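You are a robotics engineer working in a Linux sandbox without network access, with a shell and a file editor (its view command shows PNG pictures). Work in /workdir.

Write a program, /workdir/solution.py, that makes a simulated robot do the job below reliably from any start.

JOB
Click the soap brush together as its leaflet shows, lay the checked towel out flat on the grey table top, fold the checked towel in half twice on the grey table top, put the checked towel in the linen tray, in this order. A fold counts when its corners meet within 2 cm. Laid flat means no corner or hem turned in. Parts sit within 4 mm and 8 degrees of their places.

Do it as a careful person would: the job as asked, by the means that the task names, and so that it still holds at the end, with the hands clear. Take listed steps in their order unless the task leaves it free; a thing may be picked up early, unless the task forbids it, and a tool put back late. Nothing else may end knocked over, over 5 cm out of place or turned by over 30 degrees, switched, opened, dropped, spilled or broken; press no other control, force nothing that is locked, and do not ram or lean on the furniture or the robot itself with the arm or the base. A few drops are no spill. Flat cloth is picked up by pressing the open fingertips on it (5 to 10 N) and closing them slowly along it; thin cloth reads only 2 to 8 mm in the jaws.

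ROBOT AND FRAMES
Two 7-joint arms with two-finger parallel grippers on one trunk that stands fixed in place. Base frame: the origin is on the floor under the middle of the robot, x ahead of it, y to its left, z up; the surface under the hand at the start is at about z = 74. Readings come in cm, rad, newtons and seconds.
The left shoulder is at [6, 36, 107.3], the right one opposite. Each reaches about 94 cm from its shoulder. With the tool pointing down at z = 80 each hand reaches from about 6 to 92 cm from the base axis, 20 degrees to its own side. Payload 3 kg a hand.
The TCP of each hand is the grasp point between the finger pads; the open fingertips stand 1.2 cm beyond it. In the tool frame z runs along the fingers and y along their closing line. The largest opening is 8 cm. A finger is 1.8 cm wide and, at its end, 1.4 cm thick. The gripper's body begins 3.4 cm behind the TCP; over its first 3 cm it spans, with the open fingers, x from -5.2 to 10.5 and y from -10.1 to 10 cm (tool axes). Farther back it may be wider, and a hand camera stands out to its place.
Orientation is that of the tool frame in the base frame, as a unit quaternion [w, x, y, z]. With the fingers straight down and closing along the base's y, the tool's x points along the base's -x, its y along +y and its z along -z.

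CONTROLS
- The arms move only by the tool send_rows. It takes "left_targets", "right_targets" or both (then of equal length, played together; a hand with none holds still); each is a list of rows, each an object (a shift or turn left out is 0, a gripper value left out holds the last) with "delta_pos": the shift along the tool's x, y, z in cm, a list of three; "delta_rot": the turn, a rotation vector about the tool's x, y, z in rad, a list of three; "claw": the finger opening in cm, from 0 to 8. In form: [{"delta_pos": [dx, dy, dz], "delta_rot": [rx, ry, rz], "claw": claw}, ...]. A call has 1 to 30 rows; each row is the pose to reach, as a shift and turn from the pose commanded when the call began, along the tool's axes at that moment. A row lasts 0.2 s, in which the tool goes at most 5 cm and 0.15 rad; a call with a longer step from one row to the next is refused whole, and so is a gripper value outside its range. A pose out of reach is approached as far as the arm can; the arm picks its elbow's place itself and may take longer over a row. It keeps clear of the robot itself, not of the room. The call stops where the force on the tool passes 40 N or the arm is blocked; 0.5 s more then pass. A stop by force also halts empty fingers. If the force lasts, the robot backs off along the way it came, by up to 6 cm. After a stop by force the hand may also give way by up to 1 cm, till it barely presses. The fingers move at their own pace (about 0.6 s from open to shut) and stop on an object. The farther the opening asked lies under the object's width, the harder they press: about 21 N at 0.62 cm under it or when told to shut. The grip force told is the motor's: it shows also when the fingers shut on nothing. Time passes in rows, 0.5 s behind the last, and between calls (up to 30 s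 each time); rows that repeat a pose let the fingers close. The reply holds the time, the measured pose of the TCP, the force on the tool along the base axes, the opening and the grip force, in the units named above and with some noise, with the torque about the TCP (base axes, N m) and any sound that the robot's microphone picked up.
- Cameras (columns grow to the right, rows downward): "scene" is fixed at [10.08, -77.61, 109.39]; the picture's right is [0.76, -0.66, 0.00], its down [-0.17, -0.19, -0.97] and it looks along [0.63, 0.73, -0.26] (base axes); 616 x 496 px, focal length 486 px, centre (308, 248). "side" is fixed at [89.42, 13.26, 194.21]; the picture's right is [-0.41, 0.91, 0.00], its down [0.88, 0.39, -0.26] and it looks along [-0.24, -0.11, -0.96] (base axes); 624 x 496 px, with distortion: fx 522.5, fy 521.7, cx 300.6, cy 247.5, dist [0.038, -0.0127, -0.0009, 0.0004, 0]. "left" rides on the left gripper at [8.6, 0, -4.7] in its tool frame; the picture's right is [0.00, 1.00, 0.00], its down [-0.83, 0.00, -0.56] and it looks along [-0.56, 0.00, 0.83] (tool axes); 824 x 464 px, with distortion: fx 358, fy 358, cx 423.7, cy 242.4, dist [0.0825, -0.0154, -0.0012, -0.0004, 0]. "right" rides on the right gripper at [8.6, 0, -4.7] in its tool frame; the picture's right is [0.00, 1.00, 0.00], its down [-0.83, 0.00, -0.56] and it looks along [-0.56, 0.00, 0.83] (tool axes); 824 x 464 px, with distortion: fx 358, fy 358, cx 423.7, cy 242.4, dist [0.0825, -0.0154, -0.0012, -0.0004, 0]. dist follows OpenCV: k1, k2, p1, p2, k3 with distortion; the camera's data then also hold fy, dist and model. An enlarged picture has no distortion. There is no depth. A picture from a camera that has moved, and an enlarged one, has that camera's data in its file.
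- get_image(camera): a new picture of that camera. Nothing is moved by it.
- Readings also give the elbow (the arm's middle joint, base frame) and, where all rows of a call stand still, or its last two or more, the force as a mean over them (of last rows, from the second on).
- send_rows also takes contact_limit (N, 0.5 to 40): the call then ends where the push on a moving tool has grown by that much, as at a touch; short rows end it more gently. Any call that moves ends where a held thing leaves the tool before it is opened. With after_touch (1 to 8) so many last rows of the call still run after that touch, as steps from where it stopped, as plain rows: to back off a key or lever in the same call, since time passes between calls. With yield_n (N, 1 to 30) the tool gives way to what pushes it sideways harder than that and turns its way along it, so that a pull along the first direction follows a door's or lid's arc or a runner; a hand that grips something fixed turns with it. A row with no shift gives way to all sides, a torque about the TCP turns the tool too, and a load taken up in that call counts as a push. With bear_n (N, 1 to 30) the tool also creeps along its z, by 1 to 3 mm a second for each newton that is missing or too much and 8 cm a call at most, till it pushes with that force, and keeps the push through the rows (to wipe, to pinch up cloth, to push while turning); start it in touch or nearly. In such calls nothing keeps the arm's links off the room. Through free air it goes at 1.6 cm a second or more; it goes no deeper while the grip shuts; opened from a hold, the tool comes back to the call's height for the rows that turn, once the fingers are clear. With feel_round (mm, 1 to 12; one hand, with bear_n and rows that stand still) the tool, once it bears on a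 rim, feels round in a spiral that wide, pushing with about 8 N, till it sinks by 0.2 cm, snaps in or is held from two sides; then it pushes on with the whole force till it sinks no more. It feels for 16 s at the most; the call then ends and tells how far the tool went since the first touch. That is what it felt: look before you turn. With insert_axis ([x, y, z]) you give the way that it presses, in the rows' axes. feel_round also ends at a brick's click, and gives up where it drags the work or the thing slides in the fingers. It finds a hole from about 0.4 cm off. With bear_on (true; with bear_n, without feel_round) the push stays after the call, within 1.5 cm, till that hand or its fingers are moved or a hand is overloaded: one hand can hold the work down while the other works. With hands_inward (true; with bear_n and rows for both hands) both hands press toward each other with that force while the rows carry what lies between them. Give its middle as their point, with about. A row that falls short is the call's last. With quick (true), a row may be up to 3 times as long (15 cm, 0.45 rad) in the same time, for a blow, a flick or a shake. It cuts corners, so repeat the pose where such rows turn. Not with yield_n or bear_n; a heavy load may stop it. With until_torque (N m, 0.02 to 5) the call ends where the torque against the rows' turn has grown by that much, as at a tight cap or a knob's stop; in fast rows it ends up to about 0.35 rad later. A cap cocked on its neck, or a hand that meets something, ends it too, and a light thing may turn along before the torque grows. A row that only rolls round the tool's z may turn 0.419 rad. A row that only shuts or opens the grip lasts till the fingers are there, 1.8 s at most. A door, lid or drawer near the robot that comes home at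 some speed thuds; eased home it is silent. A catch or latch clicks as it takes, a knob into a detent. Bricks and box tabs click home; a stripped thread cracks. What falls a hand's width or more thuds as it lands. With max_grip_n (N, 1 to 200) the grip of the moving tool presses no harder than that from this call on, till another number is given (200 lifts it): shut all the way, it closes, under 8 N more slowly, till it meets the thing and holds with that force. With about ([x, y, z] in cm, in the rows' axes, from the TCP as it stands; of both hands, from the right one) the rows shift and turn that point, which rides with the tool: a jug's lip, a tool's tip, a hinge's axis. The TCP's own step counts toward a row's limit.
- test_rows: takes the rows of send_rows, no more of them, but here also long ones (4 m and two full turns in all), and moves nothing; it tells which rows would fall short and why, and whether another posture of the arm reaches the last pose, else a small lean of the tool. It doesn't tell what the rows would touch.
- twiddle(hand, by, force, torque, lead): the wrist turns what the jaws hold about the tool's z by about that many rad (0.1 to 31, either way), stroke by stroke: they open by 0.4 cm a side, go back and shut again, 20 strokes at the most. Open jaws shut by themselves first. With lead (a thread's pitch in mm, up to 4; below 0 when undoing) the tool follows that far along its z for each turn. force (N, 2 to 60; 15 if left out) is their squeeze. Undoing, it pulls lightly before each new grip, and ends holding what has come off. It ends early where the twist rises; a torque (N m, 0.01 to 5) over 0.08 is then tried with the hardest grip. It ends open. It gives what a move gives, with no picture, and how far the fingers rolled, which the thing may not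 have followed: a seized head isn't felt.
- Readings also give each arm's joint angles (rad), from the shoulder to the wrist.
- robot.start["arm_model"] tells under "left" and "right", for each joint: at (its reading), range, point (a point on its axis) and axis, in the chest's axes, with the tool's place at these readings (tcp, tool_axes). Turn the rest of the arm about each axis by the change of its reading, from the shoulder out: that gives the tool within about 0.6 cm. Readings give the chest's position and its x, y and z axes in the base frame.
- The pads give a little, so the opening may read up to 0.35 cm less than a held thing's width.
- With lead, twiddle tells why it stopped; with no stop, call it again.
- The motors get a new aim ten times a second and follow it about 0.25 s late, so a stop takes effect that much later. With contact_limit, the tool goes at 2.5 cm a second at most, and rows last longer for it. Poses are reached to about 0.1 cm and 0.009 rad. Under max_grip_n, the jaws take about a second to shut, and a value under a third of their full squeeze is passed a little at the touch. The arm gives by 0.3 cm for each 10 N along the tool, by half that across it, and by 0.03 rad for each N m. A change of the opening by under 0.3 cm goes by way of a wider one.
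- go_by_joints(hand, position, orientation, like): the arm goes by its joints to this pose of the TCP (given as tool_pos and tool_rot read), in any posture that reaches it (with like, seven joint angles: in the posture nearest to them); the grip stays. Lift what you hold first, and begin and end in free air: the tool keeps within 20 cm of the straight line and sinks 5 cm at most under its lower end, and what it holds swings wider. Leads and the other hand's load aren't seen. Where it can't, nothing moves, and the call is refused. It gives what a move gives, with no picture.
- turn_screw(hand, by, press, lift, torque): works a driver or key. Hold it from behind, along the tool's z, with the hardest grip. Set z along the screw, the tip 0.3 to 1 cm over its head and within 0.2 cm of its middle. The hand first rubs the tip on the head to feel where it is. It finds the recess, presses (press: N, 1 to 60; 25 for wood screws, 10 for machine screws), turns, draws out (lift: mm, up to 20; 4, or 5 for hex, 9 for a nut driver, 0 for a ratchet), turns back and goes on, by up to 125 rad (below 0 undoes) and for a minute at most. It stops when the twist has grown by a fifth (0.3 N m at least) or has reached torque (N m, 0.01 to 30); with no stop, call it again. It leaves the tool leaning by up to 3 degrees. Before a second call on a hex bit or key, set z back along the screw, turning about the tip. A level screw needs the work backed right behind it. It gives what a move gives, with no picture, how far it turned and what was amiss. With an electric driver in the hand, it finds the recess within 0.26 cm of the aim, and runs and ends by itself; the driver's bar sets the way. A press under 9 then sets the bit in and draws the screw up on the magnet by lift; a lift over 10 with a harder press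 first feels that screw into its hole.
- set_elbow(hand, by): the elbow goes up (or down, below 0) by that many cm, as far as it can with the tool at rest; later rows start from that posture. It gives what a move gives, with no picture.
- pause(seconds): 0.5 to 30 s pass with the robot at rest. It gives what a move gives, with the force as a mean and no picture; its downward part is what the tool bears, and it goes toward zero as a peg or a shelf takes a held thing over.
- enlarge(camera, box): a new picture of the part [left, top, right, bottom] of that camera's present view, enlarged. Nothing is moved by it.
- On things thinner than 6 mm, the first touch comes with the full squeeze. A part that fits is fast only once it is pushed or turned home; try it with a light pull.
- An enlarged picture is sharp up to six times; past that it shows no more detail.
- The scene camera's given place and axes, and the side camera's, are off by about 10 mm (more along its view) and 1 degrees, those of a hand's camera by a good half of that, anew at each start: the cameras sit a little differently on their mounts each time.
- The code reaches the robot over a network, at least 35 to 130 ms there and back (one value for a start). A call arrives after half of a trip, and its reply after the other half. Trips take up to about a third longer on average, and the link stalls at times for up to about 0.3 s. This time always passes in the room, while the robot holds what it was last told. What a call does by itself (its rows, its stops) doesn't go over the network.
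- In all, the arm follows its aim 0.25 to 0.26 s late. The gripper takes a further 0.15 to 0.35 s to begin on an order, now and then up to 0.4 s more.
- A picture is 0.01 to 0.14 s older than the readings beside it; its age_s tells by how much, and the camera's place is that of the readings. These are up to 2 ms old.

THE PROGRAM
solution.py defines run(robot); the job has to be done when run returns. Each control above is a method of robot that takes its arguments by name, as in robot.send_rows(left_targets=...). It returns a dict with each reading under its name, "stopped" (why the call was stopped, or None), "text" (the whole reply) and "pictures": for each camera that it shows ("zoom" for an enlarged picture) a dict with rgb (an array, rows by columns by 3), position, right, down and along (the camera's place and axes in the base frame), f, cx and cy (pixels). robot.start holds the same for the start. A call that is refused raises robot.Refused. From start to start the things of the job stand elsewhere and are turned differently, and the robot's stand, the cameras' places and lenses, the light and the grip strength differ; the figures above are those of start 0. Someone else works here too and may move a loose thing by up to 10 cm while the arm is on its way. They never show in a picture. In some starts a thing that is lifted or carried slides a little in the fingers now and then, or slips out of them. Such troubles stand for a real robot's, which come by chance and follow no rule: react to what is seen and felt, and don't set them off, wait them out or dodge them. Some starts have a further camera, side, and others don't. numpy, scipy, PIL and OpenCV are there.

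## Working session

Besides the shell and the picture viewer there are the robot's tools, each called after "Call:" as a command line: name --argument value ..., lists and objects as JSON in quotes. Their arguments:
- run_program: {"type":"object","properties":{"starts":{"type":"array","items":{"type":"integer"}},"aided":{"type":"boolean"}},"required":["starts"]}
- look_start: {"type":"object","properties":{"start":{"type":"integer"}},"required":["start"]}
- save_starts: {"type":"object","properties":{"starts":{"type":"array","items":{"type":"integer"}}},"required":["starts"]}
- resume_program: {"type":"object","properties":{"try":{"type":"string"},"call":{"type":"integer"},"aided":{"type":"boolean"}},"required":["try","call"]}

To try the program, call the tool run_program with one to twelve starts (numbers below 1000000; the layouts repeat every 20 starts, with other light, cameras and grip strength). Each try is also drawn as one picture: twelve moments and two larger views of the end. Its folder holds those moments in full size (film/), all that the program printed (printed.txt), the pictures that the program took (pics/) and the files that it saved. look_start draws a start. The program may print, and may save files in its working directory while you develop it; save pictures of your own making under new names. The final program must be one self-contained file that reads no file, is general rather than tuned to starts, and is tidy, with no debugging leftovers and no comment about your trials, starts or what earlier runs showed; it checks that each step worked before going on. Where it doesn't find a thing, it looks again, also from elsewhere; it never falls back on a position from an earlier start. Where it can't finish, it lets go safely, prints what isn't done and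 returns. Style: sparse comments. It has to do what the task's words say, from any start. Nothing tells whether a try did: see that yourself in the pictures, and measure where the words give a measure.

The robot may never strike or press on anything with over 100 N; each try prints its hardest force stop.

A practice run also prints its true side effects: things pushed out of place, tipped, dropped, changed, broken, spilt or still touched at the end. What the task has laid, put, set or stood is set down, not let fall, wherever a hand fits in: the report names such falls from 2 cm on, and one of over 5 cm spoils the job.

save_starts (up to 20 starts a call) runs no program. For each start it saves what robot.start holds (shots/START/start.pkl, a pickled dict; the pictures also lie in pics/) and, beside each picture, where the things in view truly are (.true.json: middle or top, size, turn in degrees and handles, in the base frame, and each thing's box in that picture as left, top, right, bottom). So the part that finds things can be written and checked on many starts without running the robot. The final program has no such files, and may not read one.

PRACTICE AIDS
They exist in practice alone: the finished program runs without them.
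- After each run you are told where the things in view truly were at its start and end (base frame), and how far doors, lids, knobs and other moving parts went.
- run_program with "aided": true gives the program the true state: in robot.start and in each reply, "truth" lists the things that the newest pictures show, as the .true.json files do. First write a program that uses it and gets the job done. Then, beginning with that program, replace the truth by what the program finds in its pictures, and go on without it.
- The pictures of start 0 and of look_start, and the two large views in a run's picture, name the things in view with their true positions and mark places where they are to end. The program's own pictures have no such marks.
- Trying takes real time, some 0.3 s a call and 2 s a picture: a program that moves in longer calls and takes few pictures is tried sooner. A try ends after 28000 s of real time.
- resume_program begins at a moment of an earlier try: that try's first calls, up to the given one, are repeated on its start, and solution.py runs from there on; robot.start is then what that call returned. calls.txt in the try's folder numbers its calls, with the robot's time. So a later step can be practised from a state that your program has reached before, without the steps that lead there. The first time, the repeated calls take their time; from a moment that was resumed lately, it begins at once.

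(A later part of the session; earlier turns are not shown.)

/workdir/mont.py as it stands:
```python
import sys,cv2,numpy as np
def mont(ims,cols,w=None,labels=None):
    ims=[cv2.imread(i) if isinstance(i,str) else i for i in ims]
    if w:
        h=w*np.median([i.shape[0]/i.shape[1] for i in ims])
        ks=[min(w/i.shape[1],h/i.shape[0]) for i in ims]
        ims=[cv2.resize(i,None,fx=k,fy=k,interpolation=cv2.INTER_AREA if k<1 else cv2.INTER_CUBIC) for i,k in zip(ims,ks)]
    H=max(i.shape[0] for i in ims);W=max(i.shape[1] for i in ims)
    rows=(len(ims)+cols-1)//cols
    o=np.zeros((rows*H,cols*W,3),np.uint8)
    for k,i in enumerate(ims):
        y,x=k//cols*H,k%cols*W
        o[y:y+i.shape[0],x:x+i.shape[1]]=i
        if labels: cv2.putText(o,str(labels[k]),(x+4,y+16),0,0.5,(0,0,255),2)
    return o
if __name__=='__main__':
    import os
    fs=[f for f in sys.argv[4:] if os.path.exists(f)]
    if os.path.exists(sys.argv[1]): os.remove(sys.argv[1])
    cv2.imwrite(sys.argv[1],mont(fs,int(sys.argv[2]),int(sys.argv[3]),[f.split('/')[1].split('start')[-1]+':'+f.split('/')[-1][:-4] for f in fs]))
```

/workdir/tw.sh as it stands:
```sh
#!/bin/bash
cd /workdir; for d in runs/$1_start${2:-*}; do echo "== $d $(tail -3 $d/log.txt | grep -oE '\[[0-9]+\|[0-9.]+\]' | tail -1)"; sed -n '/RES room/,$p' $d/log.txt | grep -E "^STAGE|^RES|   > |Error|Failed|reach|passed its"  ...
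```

```bash
cd /workdir && cat src/c_site.py; sed -n 1,150p src/b_cam.py; ./tw.sh 032 20; ./tw.sh 032 25
```

```text
TRAY_HALF, TRAY_RIM, TRAY_FLOOR = np.array([15.25, 11.25]), 2.8, 0.6
REST_HALF, REST_HEIGHT = np.array([3.7, 2.2]), 0.7
LEAFLET_HALF, LEAFLET_HEIGHT, LEAFLET_LEAN = 21.0, 26.5, math.radians(30)
HAND_BODY = np.vstack([lattice((-3.2, 0, 3.2), np.linspace(-10.1, 10.1, 7), (-3.4, -10)),
                       lattice((-5.2,), (-4, 0, 4), (-4, -9)),
                       lattice((7, 10.5), (-1.6, 1.6), (-3.4, -8)),
                       lattice((-5, 5), (-5, 5), (-15, -22))])


def box_gap(excess):
    """The distance from a box, given how far a point lies beyond each pair of its faces."""
    return np.linalg.norm(np.maximum(excess, 0), axis=-1) + np.minimum(excess.max(-1), 0)


class Site:
    """The table and what stands on it. Boxes are (middle, bearing), posts are (middle, radius, height)."""

    def __init__(self, front, left, tray, leaflet):
        self.front, self.left, self.tray, self.leaflet = front, left, tray, leaflet
        self.rest = None
        self.posts = {}

    def on_table(self, xy):
        return (xy[..., 0] > self.front - 0.6) & (xy[..., 1] < self.left + 0.6)

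    def gaps(self, points, but=()):
        """Each point's distance from the nearest thing on the table."""
        xy, height = points[..., :2], points[..., 2:] - TABLE
        excess = [np.concatenate([np.linalg.norm(xy - place, axis=-1, keepdims=True) - radius, height - top], -1)
                  for name, (place, radius, top) in self.posts.items() if name not in but]
        for name, box, half, top in (("tray", self.tray, TRAY_HALF, TRAY_RIM), ("rest", self.rest, REST_HALF, REST_HEIGHT)):
            if box and name not in but:
                excess.append(np.concatenate([np.abs((xy - box[0]) @ frame(box[1])) - half, height - top], -1))
        local = (xy - self.leaflet[0]) @ frame(self.leaflet[1])
        face = height * math.sin(LEAFLET_LEAN) - local[..., :1] * math.cos(LEAFLET_LEAN)
        excess.append(np.concatenate([face, np.abs(local[..., 1:]) - LEAFLET_HALF, height - LEAFLET_HEIGHT], -1))
        return np.min([box_gap(e) for e in excess], axis=0)

    def room_for(self, position, rotation, opening, but=()):
        """The hand's distance from the things on the table, and that of its body from the table."""
        fingers = np.vstack([lattice((-0.9, 0.9), (-opening / 2 - 1.4, 0, opening / 2 + 1.4), (TIP,)),
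                             lattice((-1, 1), (-opening / 2 - 2.8, opening / 2 + 2.8), (-2,))])
        body = HAND_BODY @ rotation.T + position
        return min(self.gaps(np.vstack([body, fingers @ rotation.T + position]), but).min(), body[:, 2].min() - TABLE)

    def screen(self, view):
        """Hides the leaflet and the posts in a view."""
        for place, radius, top in self.posts.values():
            view.hide(at(place, TABLE) + np.vstack([circle(radius + 0.6, 0), circle(min(radius, 2.7) + 0.6, top)]))
        back = LEAFLET_HEIGHT * math.tan(LEAFLET_LEAN)
        view.hide(np.array([at(self.leaflet[0] + frame(self.leaflet[1]) @ [x, side * (LEAFLET_HALF + 0.7)], TABLE + z)
                            for x, z in ((-0.5, 0), (20, 0), (back - 0.5, LEAFLET_HEIGHT + 0.7)) for side in (-1, 1)]))
        return view


class View:
    """A picture with the place of its camera; mount corrects that place (shift and turn, camera axes)."""

    def __init__(self, picture, mount=None):
        self.rgb = np.asarray(picture["rgb"], np.uint8)
        self.lens = np.array([[picture["f"], 0, picture["cx"] - 0.5],
                              [0, picture.get("fy", picture["f"]), picture["cy"] - 0.5], [0, 0, 1]], float)
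        self.warp = np.array(picture.get("dist", np.zeros(5)), float)
        self.told = (np.array(picture["position"], float),
                     np.array([picture["right"], picture["down"], picture["along"]], float).T)
        self.clear = np.ones(self.rgb.shape[:2], np.uint8)
        self.remount(np.zeros(6) if mount is None else mount)

    def remount(self, mount):
        self.eye = self.told[0] + self.told[1] @ mount[:3]
        self.axes = self.told[1] @ turn(mount[3:])

    def pixels(self, points):
        q = (np.asarray(points, float) - self.eye) @ self.axes
        x, y = (np.clip(q[..., i] / np.maximum(q[..., 2], 1e-3), -1.5, 1.5) for i in (0, 1))
        k1, k2, p1, p2, k3 = self.warp
        rr = x * x + y * y
        gain = 1 + rr * (k1 + rr * (k2 + rr * k3))
        u = x * gain + 2 * p1 * x * y + p2 * (rr + 2 * x * x)
        v = y * gain + p1 * (rr + 2 * y * y) + 2 * p2 * x * y
        return np.stack([self.lens[0, 0] * u + self.lens[0, 2], self.lens[1, 1] * v + self.lens[1, 2]], -1)

    def own_rays(self, pixels):
        flat = cv2.undistortPointsIter(np.asarray(pixels, float).reshape(-1, 1, 2), self.lens, self.warp, None, None,
                                       (cv2.TERM_CRITERIA_COUNT, 20, 0)).reshape(-1, 2)
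        rays = np.column_stack([flat, np.ones(len(flat))])
        return rays / np.linalg.norm(rays, axis=1, keepdims=True)

    def rays(self, pixels):
        return self.own_rays(pixels) @ self.axes.T

    def hide(self, points):
        """Marks the outline of a convex body as not to be looked at."""
        if ((points - self.eye) @ self.axes[:, 2]).min() > 0.5:
            cv2.fillConvexPoly(self.clear, cv2.convexHull(self.pixels(points).astype(np.int32)), 0)

    def tones(self):
        return np.dstack(tones(self.rgb))

    def sample(self, points):
        """The tones at a table of points, and whether each is in sight."""
        uv = self.pixels(points).astype(np.float32).reshape(-1, points.shape[-2], 2)
        return (cv2.remap(self.tones, uv, None, cv2.INTER_LINEAR, borderMode=cv2.BORDER_REPLICATE).reshape(points.shape),
                cv2.remap(self.clear, uv, None, cv2.INTER_NEAREST).reshape(points.shape[:-1]) > 0)

    def edges(self, points, outward, tone=None):
        """For each row of points, how plainly an edge runs along it (at most 1), and the share of it in sight."""
        (inside, a), (outside, b) = self.sample(points - outward), self.sample(points + outward)
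        step = 10 * np.linalg.norm(inside - outside, axis=-1) if tone is None else (inside - outside) @ np.array(tone)
        seen = a & b
        return (seen * step / (1 + np.abs(step))).sum(-1) / np.maximum(seen.sum(-1), 0.5 * seen.shape[-1]), seen.mean(-1)

    def slide(self, point, z):
        """The point at height z on the line of sight through the given one."""
        ray = np.asarray(point, float) - self.eye
        return self.eye + ray * ((z - self.eye[2]) / ray[..., 2:])


def meet(eyes, rays):
    """The points nearest to bundles of lines; both arrays are (points, lines, 3)."""
    across = np.eye(3) - rays[..., :, None] * rays[..., None, :]
    return np.linalg.solve(across.sum(1) + 1e-9 * np.eye(3), (across @ eyes[..., None]).sum(1))[..., 0]


def match_features(views):
    """Pairs of sight lines to the same spots: (view, view, own ray, own ray) as arrays."""
    sift = cv2.SIFT_create(900, contrastThreshold=0.025)
    found = []
    for view in views:
        keys, codes = sift.detectAndCompute(cv2.cvtColor(view.rgb, cv2.COLOR_RGB2GRAY), None)
        found.append((view.own_rays(np.array([k.pt for k in keys]) - 0.25), codes) if len(keys) > 9 else None)
    pairs = []
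    for i, j in itertools.combinations([k for k, f in enumerate(found) if f], 2):
        base = unit(views[j].eye - views[i].eye)
        normals = np.cross(base, found[i][0] @ views[i].axes.T)
        normals /= np.linalg.norm(normals, axis=1, keepdims=True)
        near = (np.abs(normals @ (found[j][0] @ views[j].axes.T).T) < 0.06).astype(np.uint8)
        for two in cv2.BFMatcher().knnMatch(found[i][1], found[j][1], 2, near):
            if len(two) == 2 and two[0].distance < 0.7 * two[1].distance:
                pairs.append((i, j, found[i][0][two[0].queryIdx], found[j][0][two[0].trainIdx]))
    return [np.array(column) for column in zip(*pairs)]


def fit_mounts(views, owners):
    """Finds how the hand cameras sit, so that sight lines meet. Returns the mounts and the points seen."""
    pairs = match_features(views)
    if not pairs or len(pairs[0]) < 60:
        raise Failed("the hand cameras see too little to be aligned")
    index = np.column_stack(pairs[:2])
    own = np.stack(pairs[2:], 1)

    def lines(x):
        for view, hand in zip(views, owners):
            view.remount(x[:6] if hand == "left" else x[6:])
        axes = np.array([v.axes for v in views])[index]
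        return np.array([v.eye for v in views])[index], (axes @ own[..., None])[..., 0]

    def gaps(x):
        eyes, rays = lines(x)
        base = eyes[:, 1] - eyes[:, 0]
        n0, n1 = np.cross(base, rays[:, 0]), np.cross(base, rays[:, 1])
        return 358 * (n0 * rays[:, 1]).sum(1) / np.sqrt((n0 ** 2).sum(1) + (n1 ** 2).sum(1))

    prior = 0.3 / np.tile([0.5, 0.5, 0.5, 0.01, 0.01, 0.01], 2)
    x = np.zeros(12)
    for scale in (3.0, 1.0, 0.4):
        x = optimize.least_squares(lambda v: np.concatenate([gaps(v), prior * v]), x, loss="cauchy", f_scale=scale,
                                   x_scale=1 / prior, max_nfev=15).x
    eyes, rays = lines(x)
    sound = (np.abs(gaps(x)) < 0.7) & ((rays[:, 0] * rays[:, 1]).sum(1) < 0.99)
    return {"left": x[:6], "right": x[6:]}, meet(eyes[sound], rays[sound])


class Plan:
    """A picture redrawn on a level plane as seen from above, x upward and y to the left."""

    def __init__(self, view, middle, half, z, cell=0.1):
        self.view, self.z, self.cell = view, z, cell
        self.origin = np.asarray(middle, float)[:2] + half
        rows, cols = np.mgrid[:int(2 * half[0] / cell), :int(2 * half[1] / cell)]
        self.xy = np.stack([self.origin[0] - cell * rows, self.origin[1] - cell * cols], -1)
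        uv = view.pixels(np.dstack([self.xy, np.full(rows.shape, z)])).astype(np.float32)
        self.rgb = cv2.remap(view.rgb, uv, None, cv2.INTER_LINEAR, borderMode=cv2.BORDER_REPLICATE)
        self.seen = cv2.remap(view.clear, uv, None, cv2.INTER_NEAREST) > 0

    def place(self, pixels):
        return self.origin - self.cell * np.asarray(pixels, float)[..., ::-1]

    def pixel(self, places):
        return ((self.origin - np.asarray(places, float)[..., :2]) / self.cell)[..., ::-1]

    def sample(self, layer, places):
        p = self.pixel(places)
        return ndimage.map_coordinates(np.asarray(layer, np.float32), [p[..., 1], p[..., 0]], order=1)


def disc(radius):
    size = 2 * int(round(radius)) + 1
    return cv2.getStructuringElement(cv2.MORPH_ELLIPSE, (size, size))


def clearance(mask):
== runs/032_start20 
RES room [61. 8.75] 0.02 front 42.0 leaf [79.85 24.95];
 S -1 @115 mid[ 4.1 -4.7] L[23.5 22.5] W[18.6 17.4] rag 4.0 bl 5.3 | open 0.23 d01 11.1 d23 20.2 d03 25.0 d12 2.4 d02 13.4 d13 21.0;hems [];p r 0.24/20.9;hang 58.6 tail 0.19;p l 0.26/21.2;span 55.21;tip (array([-3.38, 1.59]), (0.0));p r 0.23/20.6;span 40.92;
 S -1 @150 mid[ 0.1 -0.1] L[46.8 49.8] W[33.2 33.3] rag 3.1 bl 3.5 | open 0.98 d01 33.4 d23 33.3 d03 47.1 d12 46.5 d02 56.6 d13 58.4;hems [((0.6), 1), ((0.4), -1)];p l 0.21/20.7 r 0.3/20.7;span 39.01;
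 S 0 @164 mid[-0.8 1.3] L[47.6 47.1] W[32.8 33.1] rag 0.7 bl 1.0 | open 0.98 d01 32.4 d23 33.3 d03 47.0 d12 46.7 d02 56.3 d13 58.2;p l 0.26/13.6 r 0.22/21.2;
 S 1 @174 mid[-1.5 0. ] L[47.7 47.8] W[16.8 16.9] rag 0.5 bl 0.5 | open 0.5 d01 0.8 d23 0.6 d03 47.2 d12 47.7 d02 46.9 d13 48.0;p r 0.48/21.2;
 S 2 @184 mid[-2.9 -3.2] L[24.1 24.3] W[16.9 17. ] rag 0.3 bl 0.5 | open 0.26 d01 0.8 d23 1.5 d03 0.8 d12 0.7 d02 1.1 d13 1.5;p r 0.9/21.1;
 S -1 @195 mid[ 13.2 -38.4] L[20.7 20.8] W[16.6 17.6] rag 1.2 bl 1.4 | open 0.23 d01 2.1 d23 0.7 d03 2.2 d12 0.8 d02 1.6 d13 0.7;hems [];p r 0.7/13.8;hang 24.85 tail 0.49;p r 0.21/20.7;hang 40.9 tail 0.97;p r 0.5/13.0;hang 54.55 tail 0.13;p l 0.27/21.5;span 52.18;tip (array([-6.46, 4.11]), (0.1));p r 0.0/8.0;LOST the pinch came up empty;
 S -1 @254 mid[-8.4 -6.2] L[40. 39.3] W[20.3 20.8] rag 8.2 bl 10.6 | open 0.36 d01 27.7 d23 7.1 d03 14.4 d12 38.8 d02 13.0 d13 35.7;hems [];p r 0.3/20.6;hang 51.4 tail 0.16;p l 0.26/20.9;span 56.06;tip (array([-5.27, 1.78]), (0.5));p r 0.25/21.0;span 40.82;
 S -1 @289 mid[ 1.6 -0.7] L[46.9 47.1] W[32.8 32.7] rag 1.1 bl 1.6 | open 0.96 d01 32.4 d23 31.5 d03 44.7 d12 46.0 d02 57.8 d13 53.0;hems [((1.2), -1)];p l 0.26/20.9 r 0.02/9.3;LOST the pinch came up empty;
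 S -1 @298 mid[ 0.9 -0.9] L[44.6 46.7] W[32.1 32.1] rag 1.1 bl 1.4 | open 0.94 d01 31.6 d23 29.8 d03 44.5 d12 43.1 d02 55.8 d13 51.0;hems [((1.4), 1), ((1.9), -1)];p l 0.16/21.2 r 0.23/20.7;span 37.67; raise Failed("the towel does not come to lie as it should");<run_path>.Failed: the towel does not come to lie as it should;
== runs/032_start25 
RES room [56.35 -4. ] 0.02 front 37.35 leaf [75.64 10.41];
 S -1 @110 mid[ 7.9 -9.9] L[26.4 25.5] W[19.4 19.6] rag 5.8 bl 6.4 | open 0.26 d01 10.7 d23 23.3 d03 26.3 d12 4.7 d02 15.0 d13 24.3;hems [];p r 0.21/27.6;hang 59.35 tail 0.54;p l 0.39/27.7;span 55.33;tip (array([-3.59, 1.94]), (0.1));p r 0.2/28.4;span 40.39;142 smooth_out<lay passed its limit;
 S -1 @145 mid[-0.2 -1.9] L[45.1 44.2] W[30.4 32.8] rag 2.5 bl 2.7 | open 0.89 d01 26.0 d23 33.0 d03 41.0 d12 44.4 d02 48.1 d13 55.1;hems [((1.8), 1), ((1.2), -1)];p l 0.2/27.9 r 0.24/28.5;span 36.22;
 S -1 @159 mid[-3.4 1.9] L[44.1 44.6] W[29.8 31.7] rag 1.6 bl 0.3 | open 0.88 d01 29.5 d23 31.8 d03 46.1 d12 43.5 d02 54.4 d13 54.1;hems [((1.4), 1)];p l 0.26/27.5 r 0.22/28.1;span 36.95;
 S -1 @173 mid[ 1.2 -0.1] L[46.3 47.1] W[31.6 33.1] rag 2.2 bl 1.5 | open 0.92 d01 30.0 d23 33.3 d03 47.2 d12 43.6 d02 56.3 d13 54.2;hems [((1.1), 1), ((1.4), 1), ((0.4), -1)];p l 0.18/27.9 r 0.22/28.2;span 38.13;
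 S -1 @187 mid[-1.8 -1.1] L[47.4 47. ] W[29.4 31.1] rag 2.1 bl 2.4 | open 0.87 d01 28.8 d23 31.4 d03 46.8 d12 43.6 d02 56.2 d13 52.3;hems [((1.5), 1), ((0.5), -1)];p l 0.17/28.3 r 0.25/28.1;span 38.42;
 S -1 @201 mid[-1.6 -0. ] L[50.1 47.6] W[31.7 31.8] rag 3.1 bl 3.3 | open 0.92 d01 31.4 d23 32.1 d03 46.5 d12 46.6 d02 57.1 d13 55.6;hems [((0.9), 1), ((0.5), -1)];p r 0.24/27.4;hang 57.25 tail 0.61;p l 1.13/26.1;span 55.93;tip (array([-3.56, 0.41]), (0.1));p r 0.2/27.6;span 41.63;
 S -1 @236 mid[0.6 1.2] L[47.2 47.8] W[32.5 33.2] rag 2.2 bl 1.0 | open 0.98 d01 33.2 d23 33.3 d03 47.3 d12 46.5 d02 56.8 d13 58.2;hems [((0.3), -1)];p l 0.0/22.1 r 0.25/27.8;LOST the pinch came up empty;
 S -1 @245 mid[0. 0.8] L[45.6 47.5] W[32.1 32. ] rag 2.3 bl 1.2 | open 0.95 d01 32.2 d23 32.0 d03 43.9 d12 46.8 d02 54.9 d13 56.2;hems [((0.7), 1), ((1.7), -1)];p l 0.27/27.9 r 0.21/27.9;span 39.23;
 S -1 @259 mid[ 1.3 -0.6] L[49.9 48.4] W[31. 32.6] rag 3.4 bl 3.7 | open 0.94 d01 30.6 d23 32.9 d03 46.1 d12 47.0 d02 56.9 d13 55.7;hems [((0.7), -1)];p l 0.22/27.4 r 0.23/28.0;span 37.26; raise Failed("the towel does not come to lie as it should");<run_path>.Failed: the towel does not come to lie as it should;
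```

```bash
cd /workdir && ls runs/032_start25/d | grep plan.jpg; ls runs/032_start25; python3 mont.py v/a.jpg 5 400 runs/032_start25/d/*_plan.jpg
```

```text
021_begin_right_plan.jpg
110_find_right_plan.jpg
119_trail_left_plan.jpg
131_open_diagonal_right_plan.jpg
145_find_right_plan.jpg
159_find_right_plan.jpg
173_find_right_plan.jpg
187_find_right_plan.jpg
201_find_right_plan.jpg
210_trail_left_plan.jpg
222_open_diagonal_right_plan.jpg
236_find_right_plan.jpg
245_find_right_plan.jpg
259_find_right_plan.jpg
calls.txt
d
film
film.png
log.txt
pics
printed.txt
solution.py
```

View /workdir/v/a.jpg

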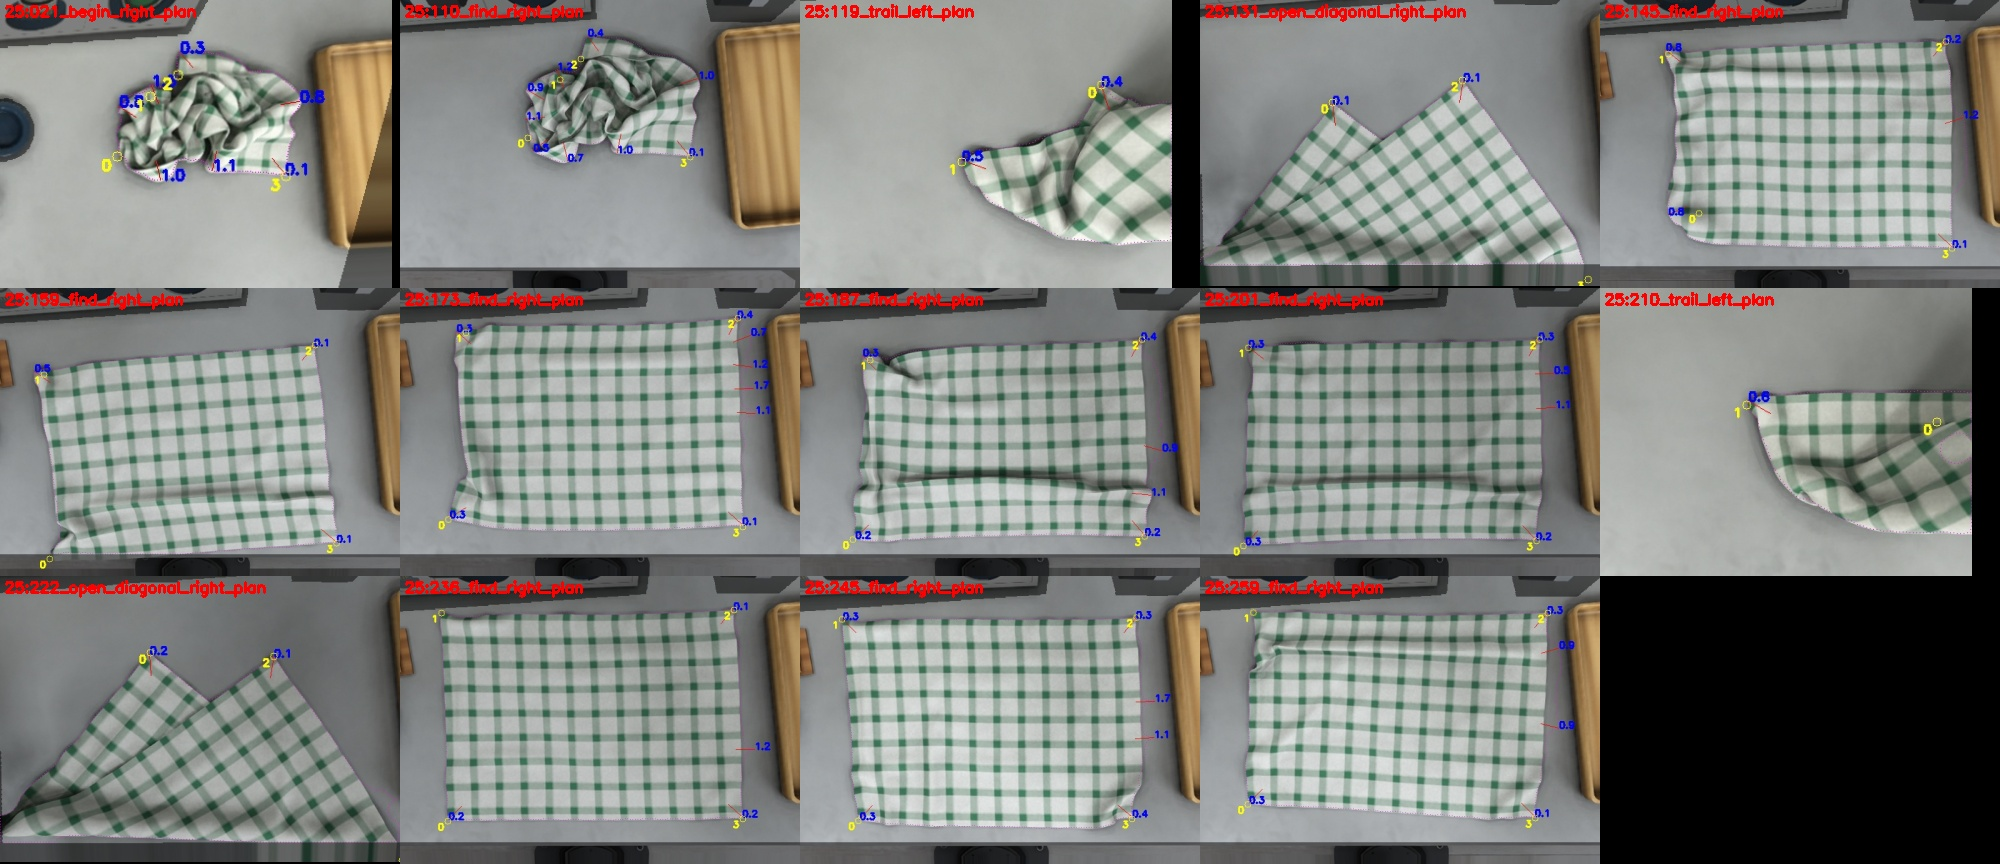

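```bash
cd /workdir && python3 mont.py v/a.jpg 6 330 runs/032_start27/d/*_plan.jpg; python3 mont.py v/b.jpg 6 330 runs/032_start26/d/*_plan.jpg;  ./tw.sh 032 27 | cut -c1-330; ./tw.sh 032 26 | cut -c1-400
```

```text
== runs/032_start27 
RES room [62.25 8.25] 0.02 front 42.25 leaf [83.46 20.34];
 S -1 @118 mid[ 5.4 -9.8] L[23.6 22.3] W[15.3 16.4] rag 2.9 bl 2.3 | open 0.21 d01 10.7 d23 17.6 d03 19.1 d12 1.9 d02 12.4 d13 16.5;hems [];p r 0.5/28.1;hang 42.85 tail 0.15;p r 0.0/23.2;LOST the pinch came up empty;
 S -1 @139 mid[-3.9 -7.6] L[33.8 32.7] W[15.3 15.6] rag 4.1 bl 5.6 | open 0.27 d01 13.3 d23 21.1 d03 19.5 d12 9.8 d02 3.6 d13 28.5;hems [];p r 1.06/37.5;hang 39.85 tail 0.11;p r 0.31/40.5;hang 46.6 tail 0.27;p r 0.26/16.9;hang 51.55 tail 0.34;pBARE l 0.37/41.1;span 49.35;tip (array([-6.29, 5.53]), (0.1));p r 0.0/4.1;LOST the pin
 S -1 @196 mid[-4.5 -4.3] L[41.4 41.6] W[18.3 18.3] rag 7.1 bl 7.5 | open 0.33 d01 13.4 d23 30.6 d03 43.6 d12 11.5 d02 15.0 d13 31.7;hems [];p r 0.39/40.7;hang 52.6 tail 0.84;p l 0.37/40.7;span 48.42;tip (array([-4.54, 4.25]), (0.3));p r 0.0/1.2;LOST the pinch came up empty;
 S -1 @227 mid[-6.8 -4.3] L[38. 38.4] W[23.1 22.3] rag 8.1 bl 11.6 | open 0.37 d01 11.2 d23 29.0 d03 40.7 d12 16.6 d02 16.9 d13 31.8;hems [];p r 0.27/41.0;hang 48.4 tail 0.42;p r 0.79/39.5;hang 45.55 tail 0.81;p r 0.33/40.8;hang 50.8 tail 0.85;p l 0.0/17.3;LOST the pinch came up empty;
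 S -1 @268 mid[ -1.7 -11. ] L[40.5 38.5] W[13.8 14.7] rag 4.2 bl 5.4 | open 0.3 d01 6.4 d23 12.3 d03 36.1 d12 27.1 d02 23.9 d13 38.9;hems [];p r 0.81/38.8;hang 47.65 tail 0.85;p r 0.66/16.5;hang 47.35 tail 0.24;p r 0.41/12.4;hang 47.2 tail 0.73;p l 0.33/40.5;span 47.1;tip (array([-2.26, 1.45]), (0.2));p r 0.0/30.7;LOST the pinch
 S -1 @324 mid[-7.8 -8.1] L[36.5 36.8] W[24. 25.1] rag 7.1 bl 10.0 | open 0.41 d01 26.3 d23 6.4 d03 22.0 d12 33.7 d02 17.2 d13 33.3;hems [];p r 0.23/41.2;hang 44.95 tail 0.48;p r 0.37/12.6;hang 52.15 tail 0.62;348 pinch<unravel passed its limit;pBARE l 0.38/11.6;span 52.74;tip (array([-5.35, 0.8 ]), (0.3));p r 0.18/40.9;span 39.
 S -1 @373 mid[ 2.3 -3.6] L[43. 44.4] W[27.9 31.1] rag 1.3 bl 1.2 | open 0.8 d01 30.0 d23 22.0 d03 46.1 d12 42.1 d02 49.9 d13 52.0;hems [((1.3), 1), ((2.5), -1)];p l 0.33/13.3 r 0.23/23.5;span 34.64;
 S -1 @387 mid[ 3.1 -0.7] L[47.4 44.7] W[28.7 28.9] rag 3.6 bl 5.4 | open 0.8 d01 29.4 d23 24.1 d03 43.9 d12 41.2 d02 50.4 d13 50.0;hems [((1.6), 1), ((2.5), -1)];p l 0.27/41.3 r 0.2/40.9;span 34.56;
 S -1 @401 mid[ 2. -0.7] L[47.3 44.6] W[30.9 30.8] rag 5.4 bl 7.3 | open 0.83 d01 24.7 d23 25.6 d03 44.3 d12 36.9 d02 51.7 d13 43.1;hems [((1.6), 1), ((2.0), -1), ((2.8), 1)];p l 0.26/41.1 r 0.22/41.0;span 34.39; raise Failed("the towel does not come to lie as it should");<run_path>.Failed: the towel does not come to lie as it s
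== runs/032_start26 
RES room [71.9 6.25] 0.02 front 51.9 leaf [92.77 24.02];
 S -1 @111 mid[-2.1 -7.6] L[22.5 22. ] W[18.2 17.5] rag 3.0 bl 3.8 | open 0.23 d01 10.7 d23 22.9 d03 20.7 d12 2.7 d02 13.0 d13 20.7;hems [];p r 0.25/43.9;hang 55.9 tail 0.55;p l 0.33/16.9;span 53.48;tip (array([-3.3 , 3.55]), (0.1));p r 0.01/4.8;LOST the pinch came up empty;
 S -1 @145 mid[-7.5 -5.3] L[37.2 36.2] W[21.5 24.6] rag 8.1 bl 12.0 | open 0.41 d01 8.7 d23 32.2 d03 42.4 d12 19.4 d02 18.6 d13 35.8;hems [];p r 0.29/44.1;hang 57.7 tail 0.89;pBARE l 0.28/44.7;span 55.45;tip (array([-5.42, 0.01]), (0.1));p r 0.23/43.9;span 39.79;175 smooth_out<lay out of reach;177 smooth_out<lay out of reach;
 S -1 @183 mid[ 8.4 -7.8] L[53.4 55.3] W[25.9 26.7] rag 13.0 bl 19.6 | open 0.48 d01 27.7 d23 32.2 d03 45.2 d12 31.7 d02 55.1 d13 19.0;hems [];p r 0.18/43.1;hang 49.45 tail 0.45;p l 0.4/44.0;span 51.12;tip (array([-7.37, -2.32]), (0.2));p r 0.12/44.3;LOST the pinch came up empty;210 let_go<stow passed its limit;
 S -1 @217 mid[-9.9 4.1] L[46.9 47.8] W[18.2 16.6] rag 8.1 bl 10.4 | open 0.31 d01 18.1 d23 20.4 d03 32.8 d12 28.9 d02 13.6 d13 43.1;hems [((1.3), -1)];p l 0.69/5.3 r 0.36/44.0;span 45.13;
 S -1 @234 mid[-7. 1.7] L[50.9 52.5] W[21.4 21.4] rag 8.4 bl 11.2 | open 0.47 d01 17.7 d23 23.6 d03 45.4 d12 42.2 d02 29.5 d13 51.0;hems [((0.9), -1)];p l 0.39/12.2 r 0.23/43.9;span 44.94;
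 S -1 @251 mid[-4.3 2.3] L[50.7 53. ] W[27.5 27.3] rag 10.2 bl 14.1 | open 0.55 d01 19.8 d23 32.0 d03 45.8 d12 40.1 d02 23.9 d13 50.6;hems [];254 pinch<unravel out of reach;255 pinch<unravel out of reach;p r 0.29/43.8;hang 50.65 tail 0.17;p l 0.29/43.6;span 45.52;tip (array([-18.04, 29.39]), (0.7));LOST no third corner shows;
 S -1 @277 mid[-13.2 -4.6] L[41.8 40.7] W[19.6 18.5] rag 9.3 bl 13.9 | open 0.32 d01 26.0 d23 4.1 d03 35.5 d12 20.4 d02 39.4 d13 17.9;hems [];p r 0.69/24.9;hang 39.1 tail 0.77;p r 0.26/43.9;hang 52.75 tail 0.23;p l 0.29/44.6;span 47.56;tip (array([-8.78, -4.05]), (0.8));p r 0.21/43.7;span 39.8;318 smooth_out<lay out of reach;320 smooth_out<lay out of reach;
 S -1 @326 mid[ 6.9 -6.7] L[49.1 51.9] W[27.4 25.3] rag 12.8 bl 18.0 | open 0.56 d01 28.3 d23 16.1 d03 41.7 d12 38.3 d02 52.1 d13 22.6;hems [];p r 0.29/43.9;hang 54.25 tail 0.46;p l 0.42/43.6;span 51.04;tip (array([-3.76, 3.56]), (0.4));p r 0.25/12.1;span 38.21;356 smooth_out<lay out of reach;358 smooth_out<lay out of reach;
 S -1 @361 mid[ 3.3 -0.5] L[45. 43.8] W[28.7 27.4] rag 6.7 bl 7.7 | open 0.72 d01 18.3 d23 14.9 d03 45.5 d12 40.7 d02 47.2 d13 44.9;hems [((2.1), 1)];p l 0.92/39.2 r 0.41/15.1;span 37.24;370 smooth_out<lay out of reach;372 smooth_out<lay out of reach; raise Failed("the towel does not come to lie as it should");<run_path>.Failed: the towel does not come to lie as it should;
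```

View /workdir/v/a.jpg

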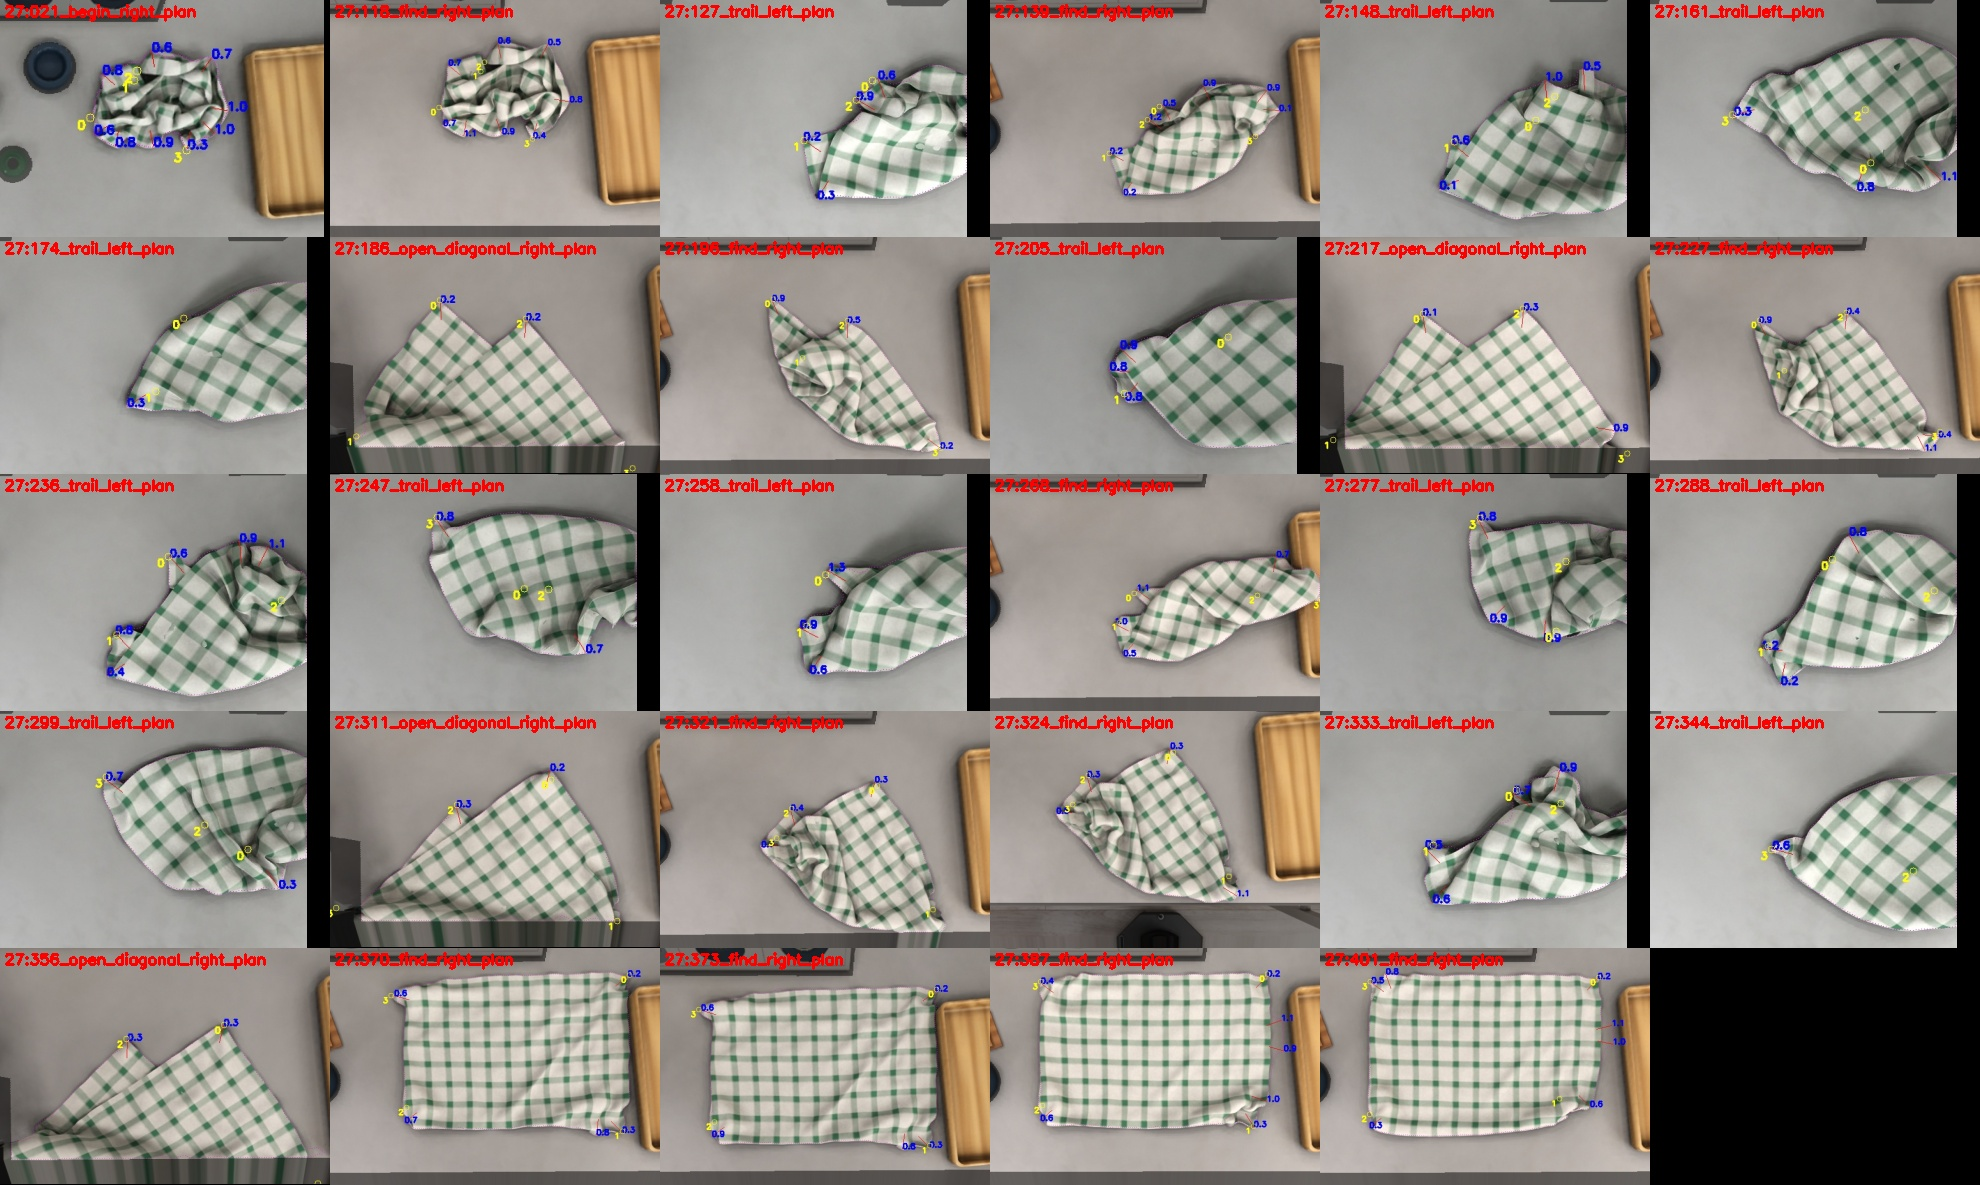

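View /workdir/v/b.jpg

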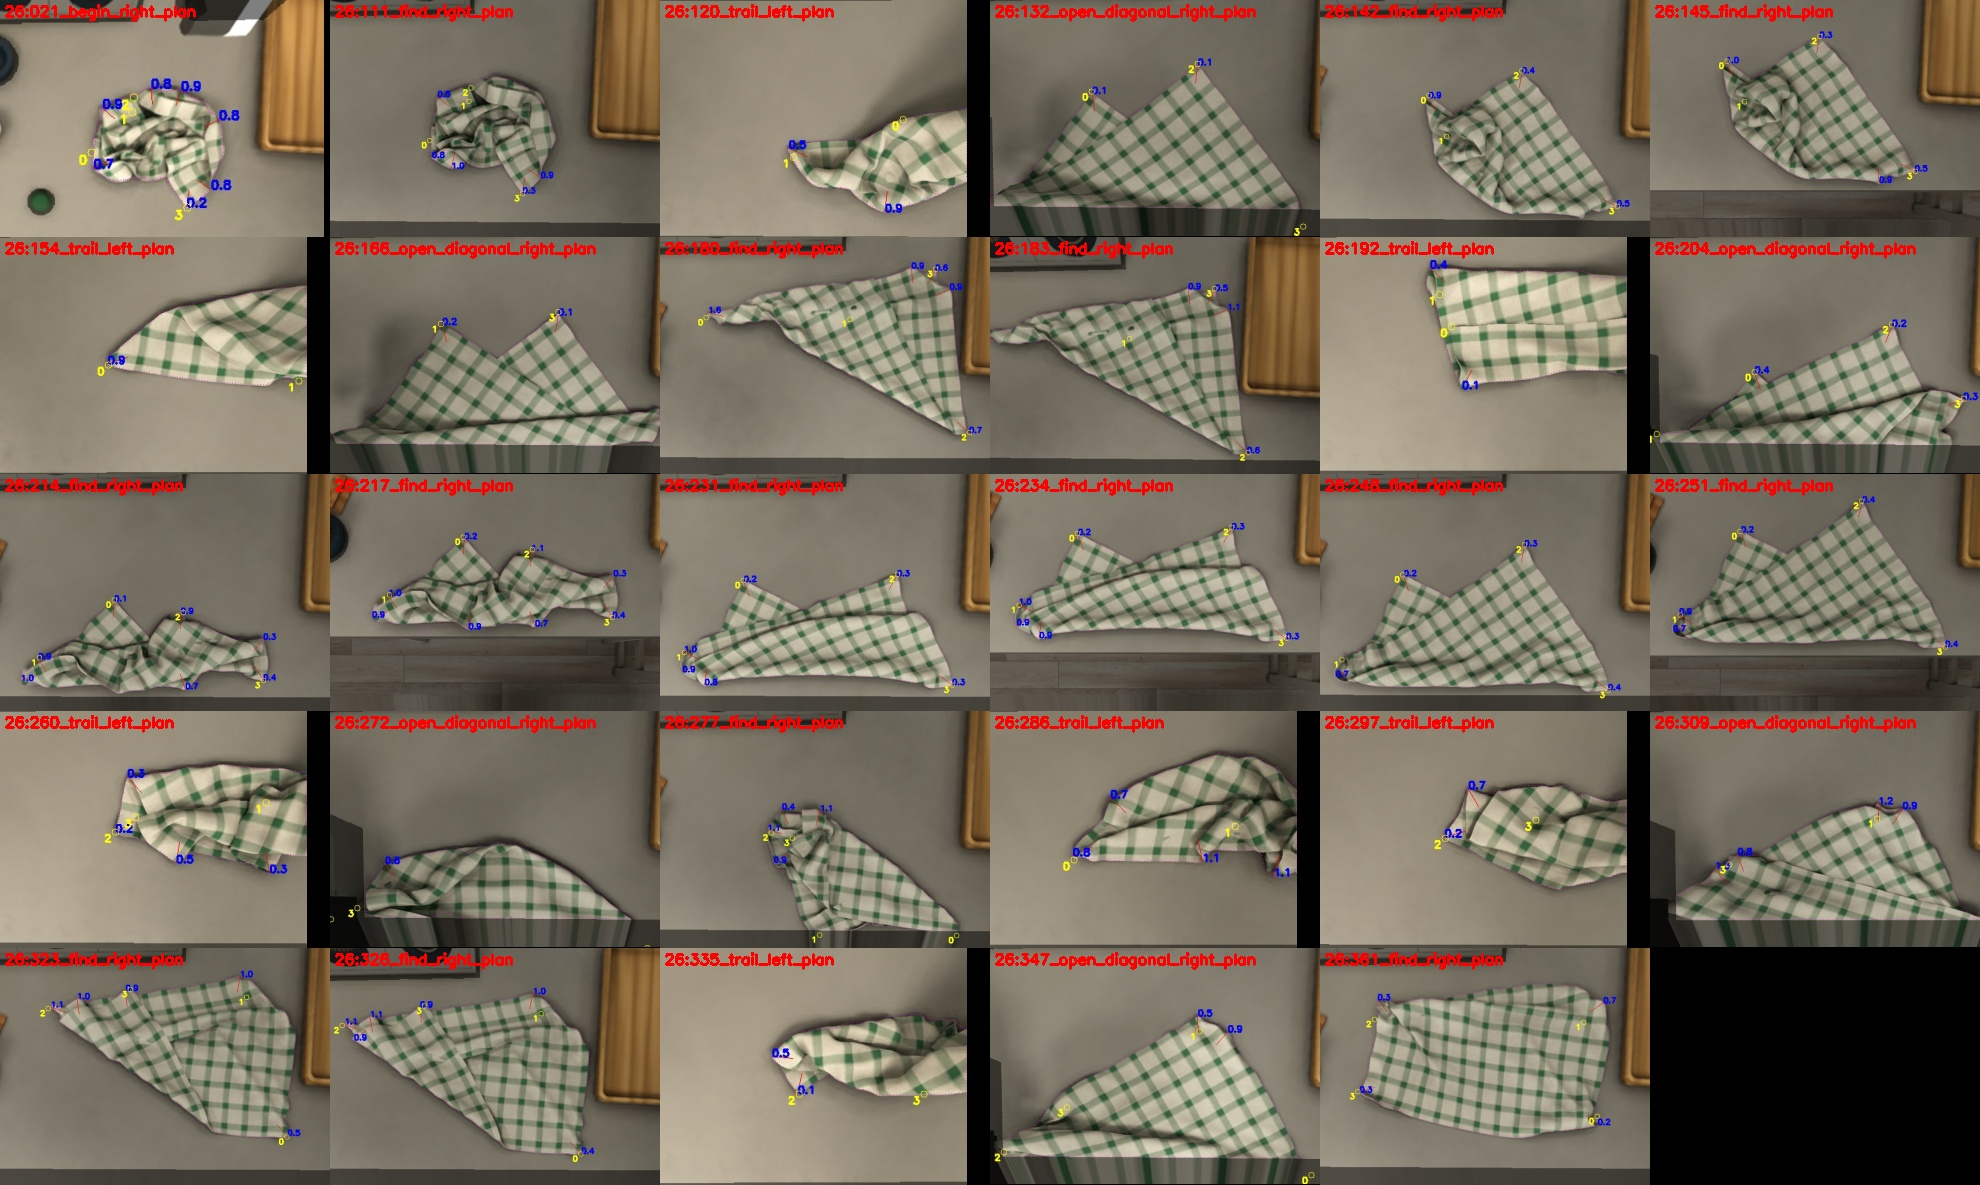

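```bash
cd /workdir && cat > /tmp/z.py <<'E'
import cv2,numpy as np,sys
sys.path.insert(0,'/workdir')
from mont import mont
ims=[];lab=[]
for f,pts in [('27/d/373',[(100,110),(115,350),(510,365)]),('27/d/387',[(110,80),(110,320),(490,330)]),('27/d/401',[(110,80),(110,330),(490,310)]),('25/d/159',[(100,400)]),('25/d/173',[(110,330),(110,80)]),('25/d/187',[(130,130),(110,330)]),('25/d/259',[(110,110)])]:
    im=np.load(f'/workdir/runs/032_start{f}_find_right_plan.npz')['rgb'][:,:,::-1]
    im=cv2.copyMakeBorder(im,80,80,80,80,cv2.BORDER_CONSTANT)
    for x,y in pts: ims.append(im[y:y+160,x:x+160]); lab.append(f)
cv2.imwrite('/workdir/v/a.jpg',mont(ims,5,380,lab))
E
python3 /tmp/z.py; sed -n '/^118 /,/^196 /p' runs/032_start27/log.txt | cut -c1-200 | grep -v truth | head -90
```

```text
(no output)
```

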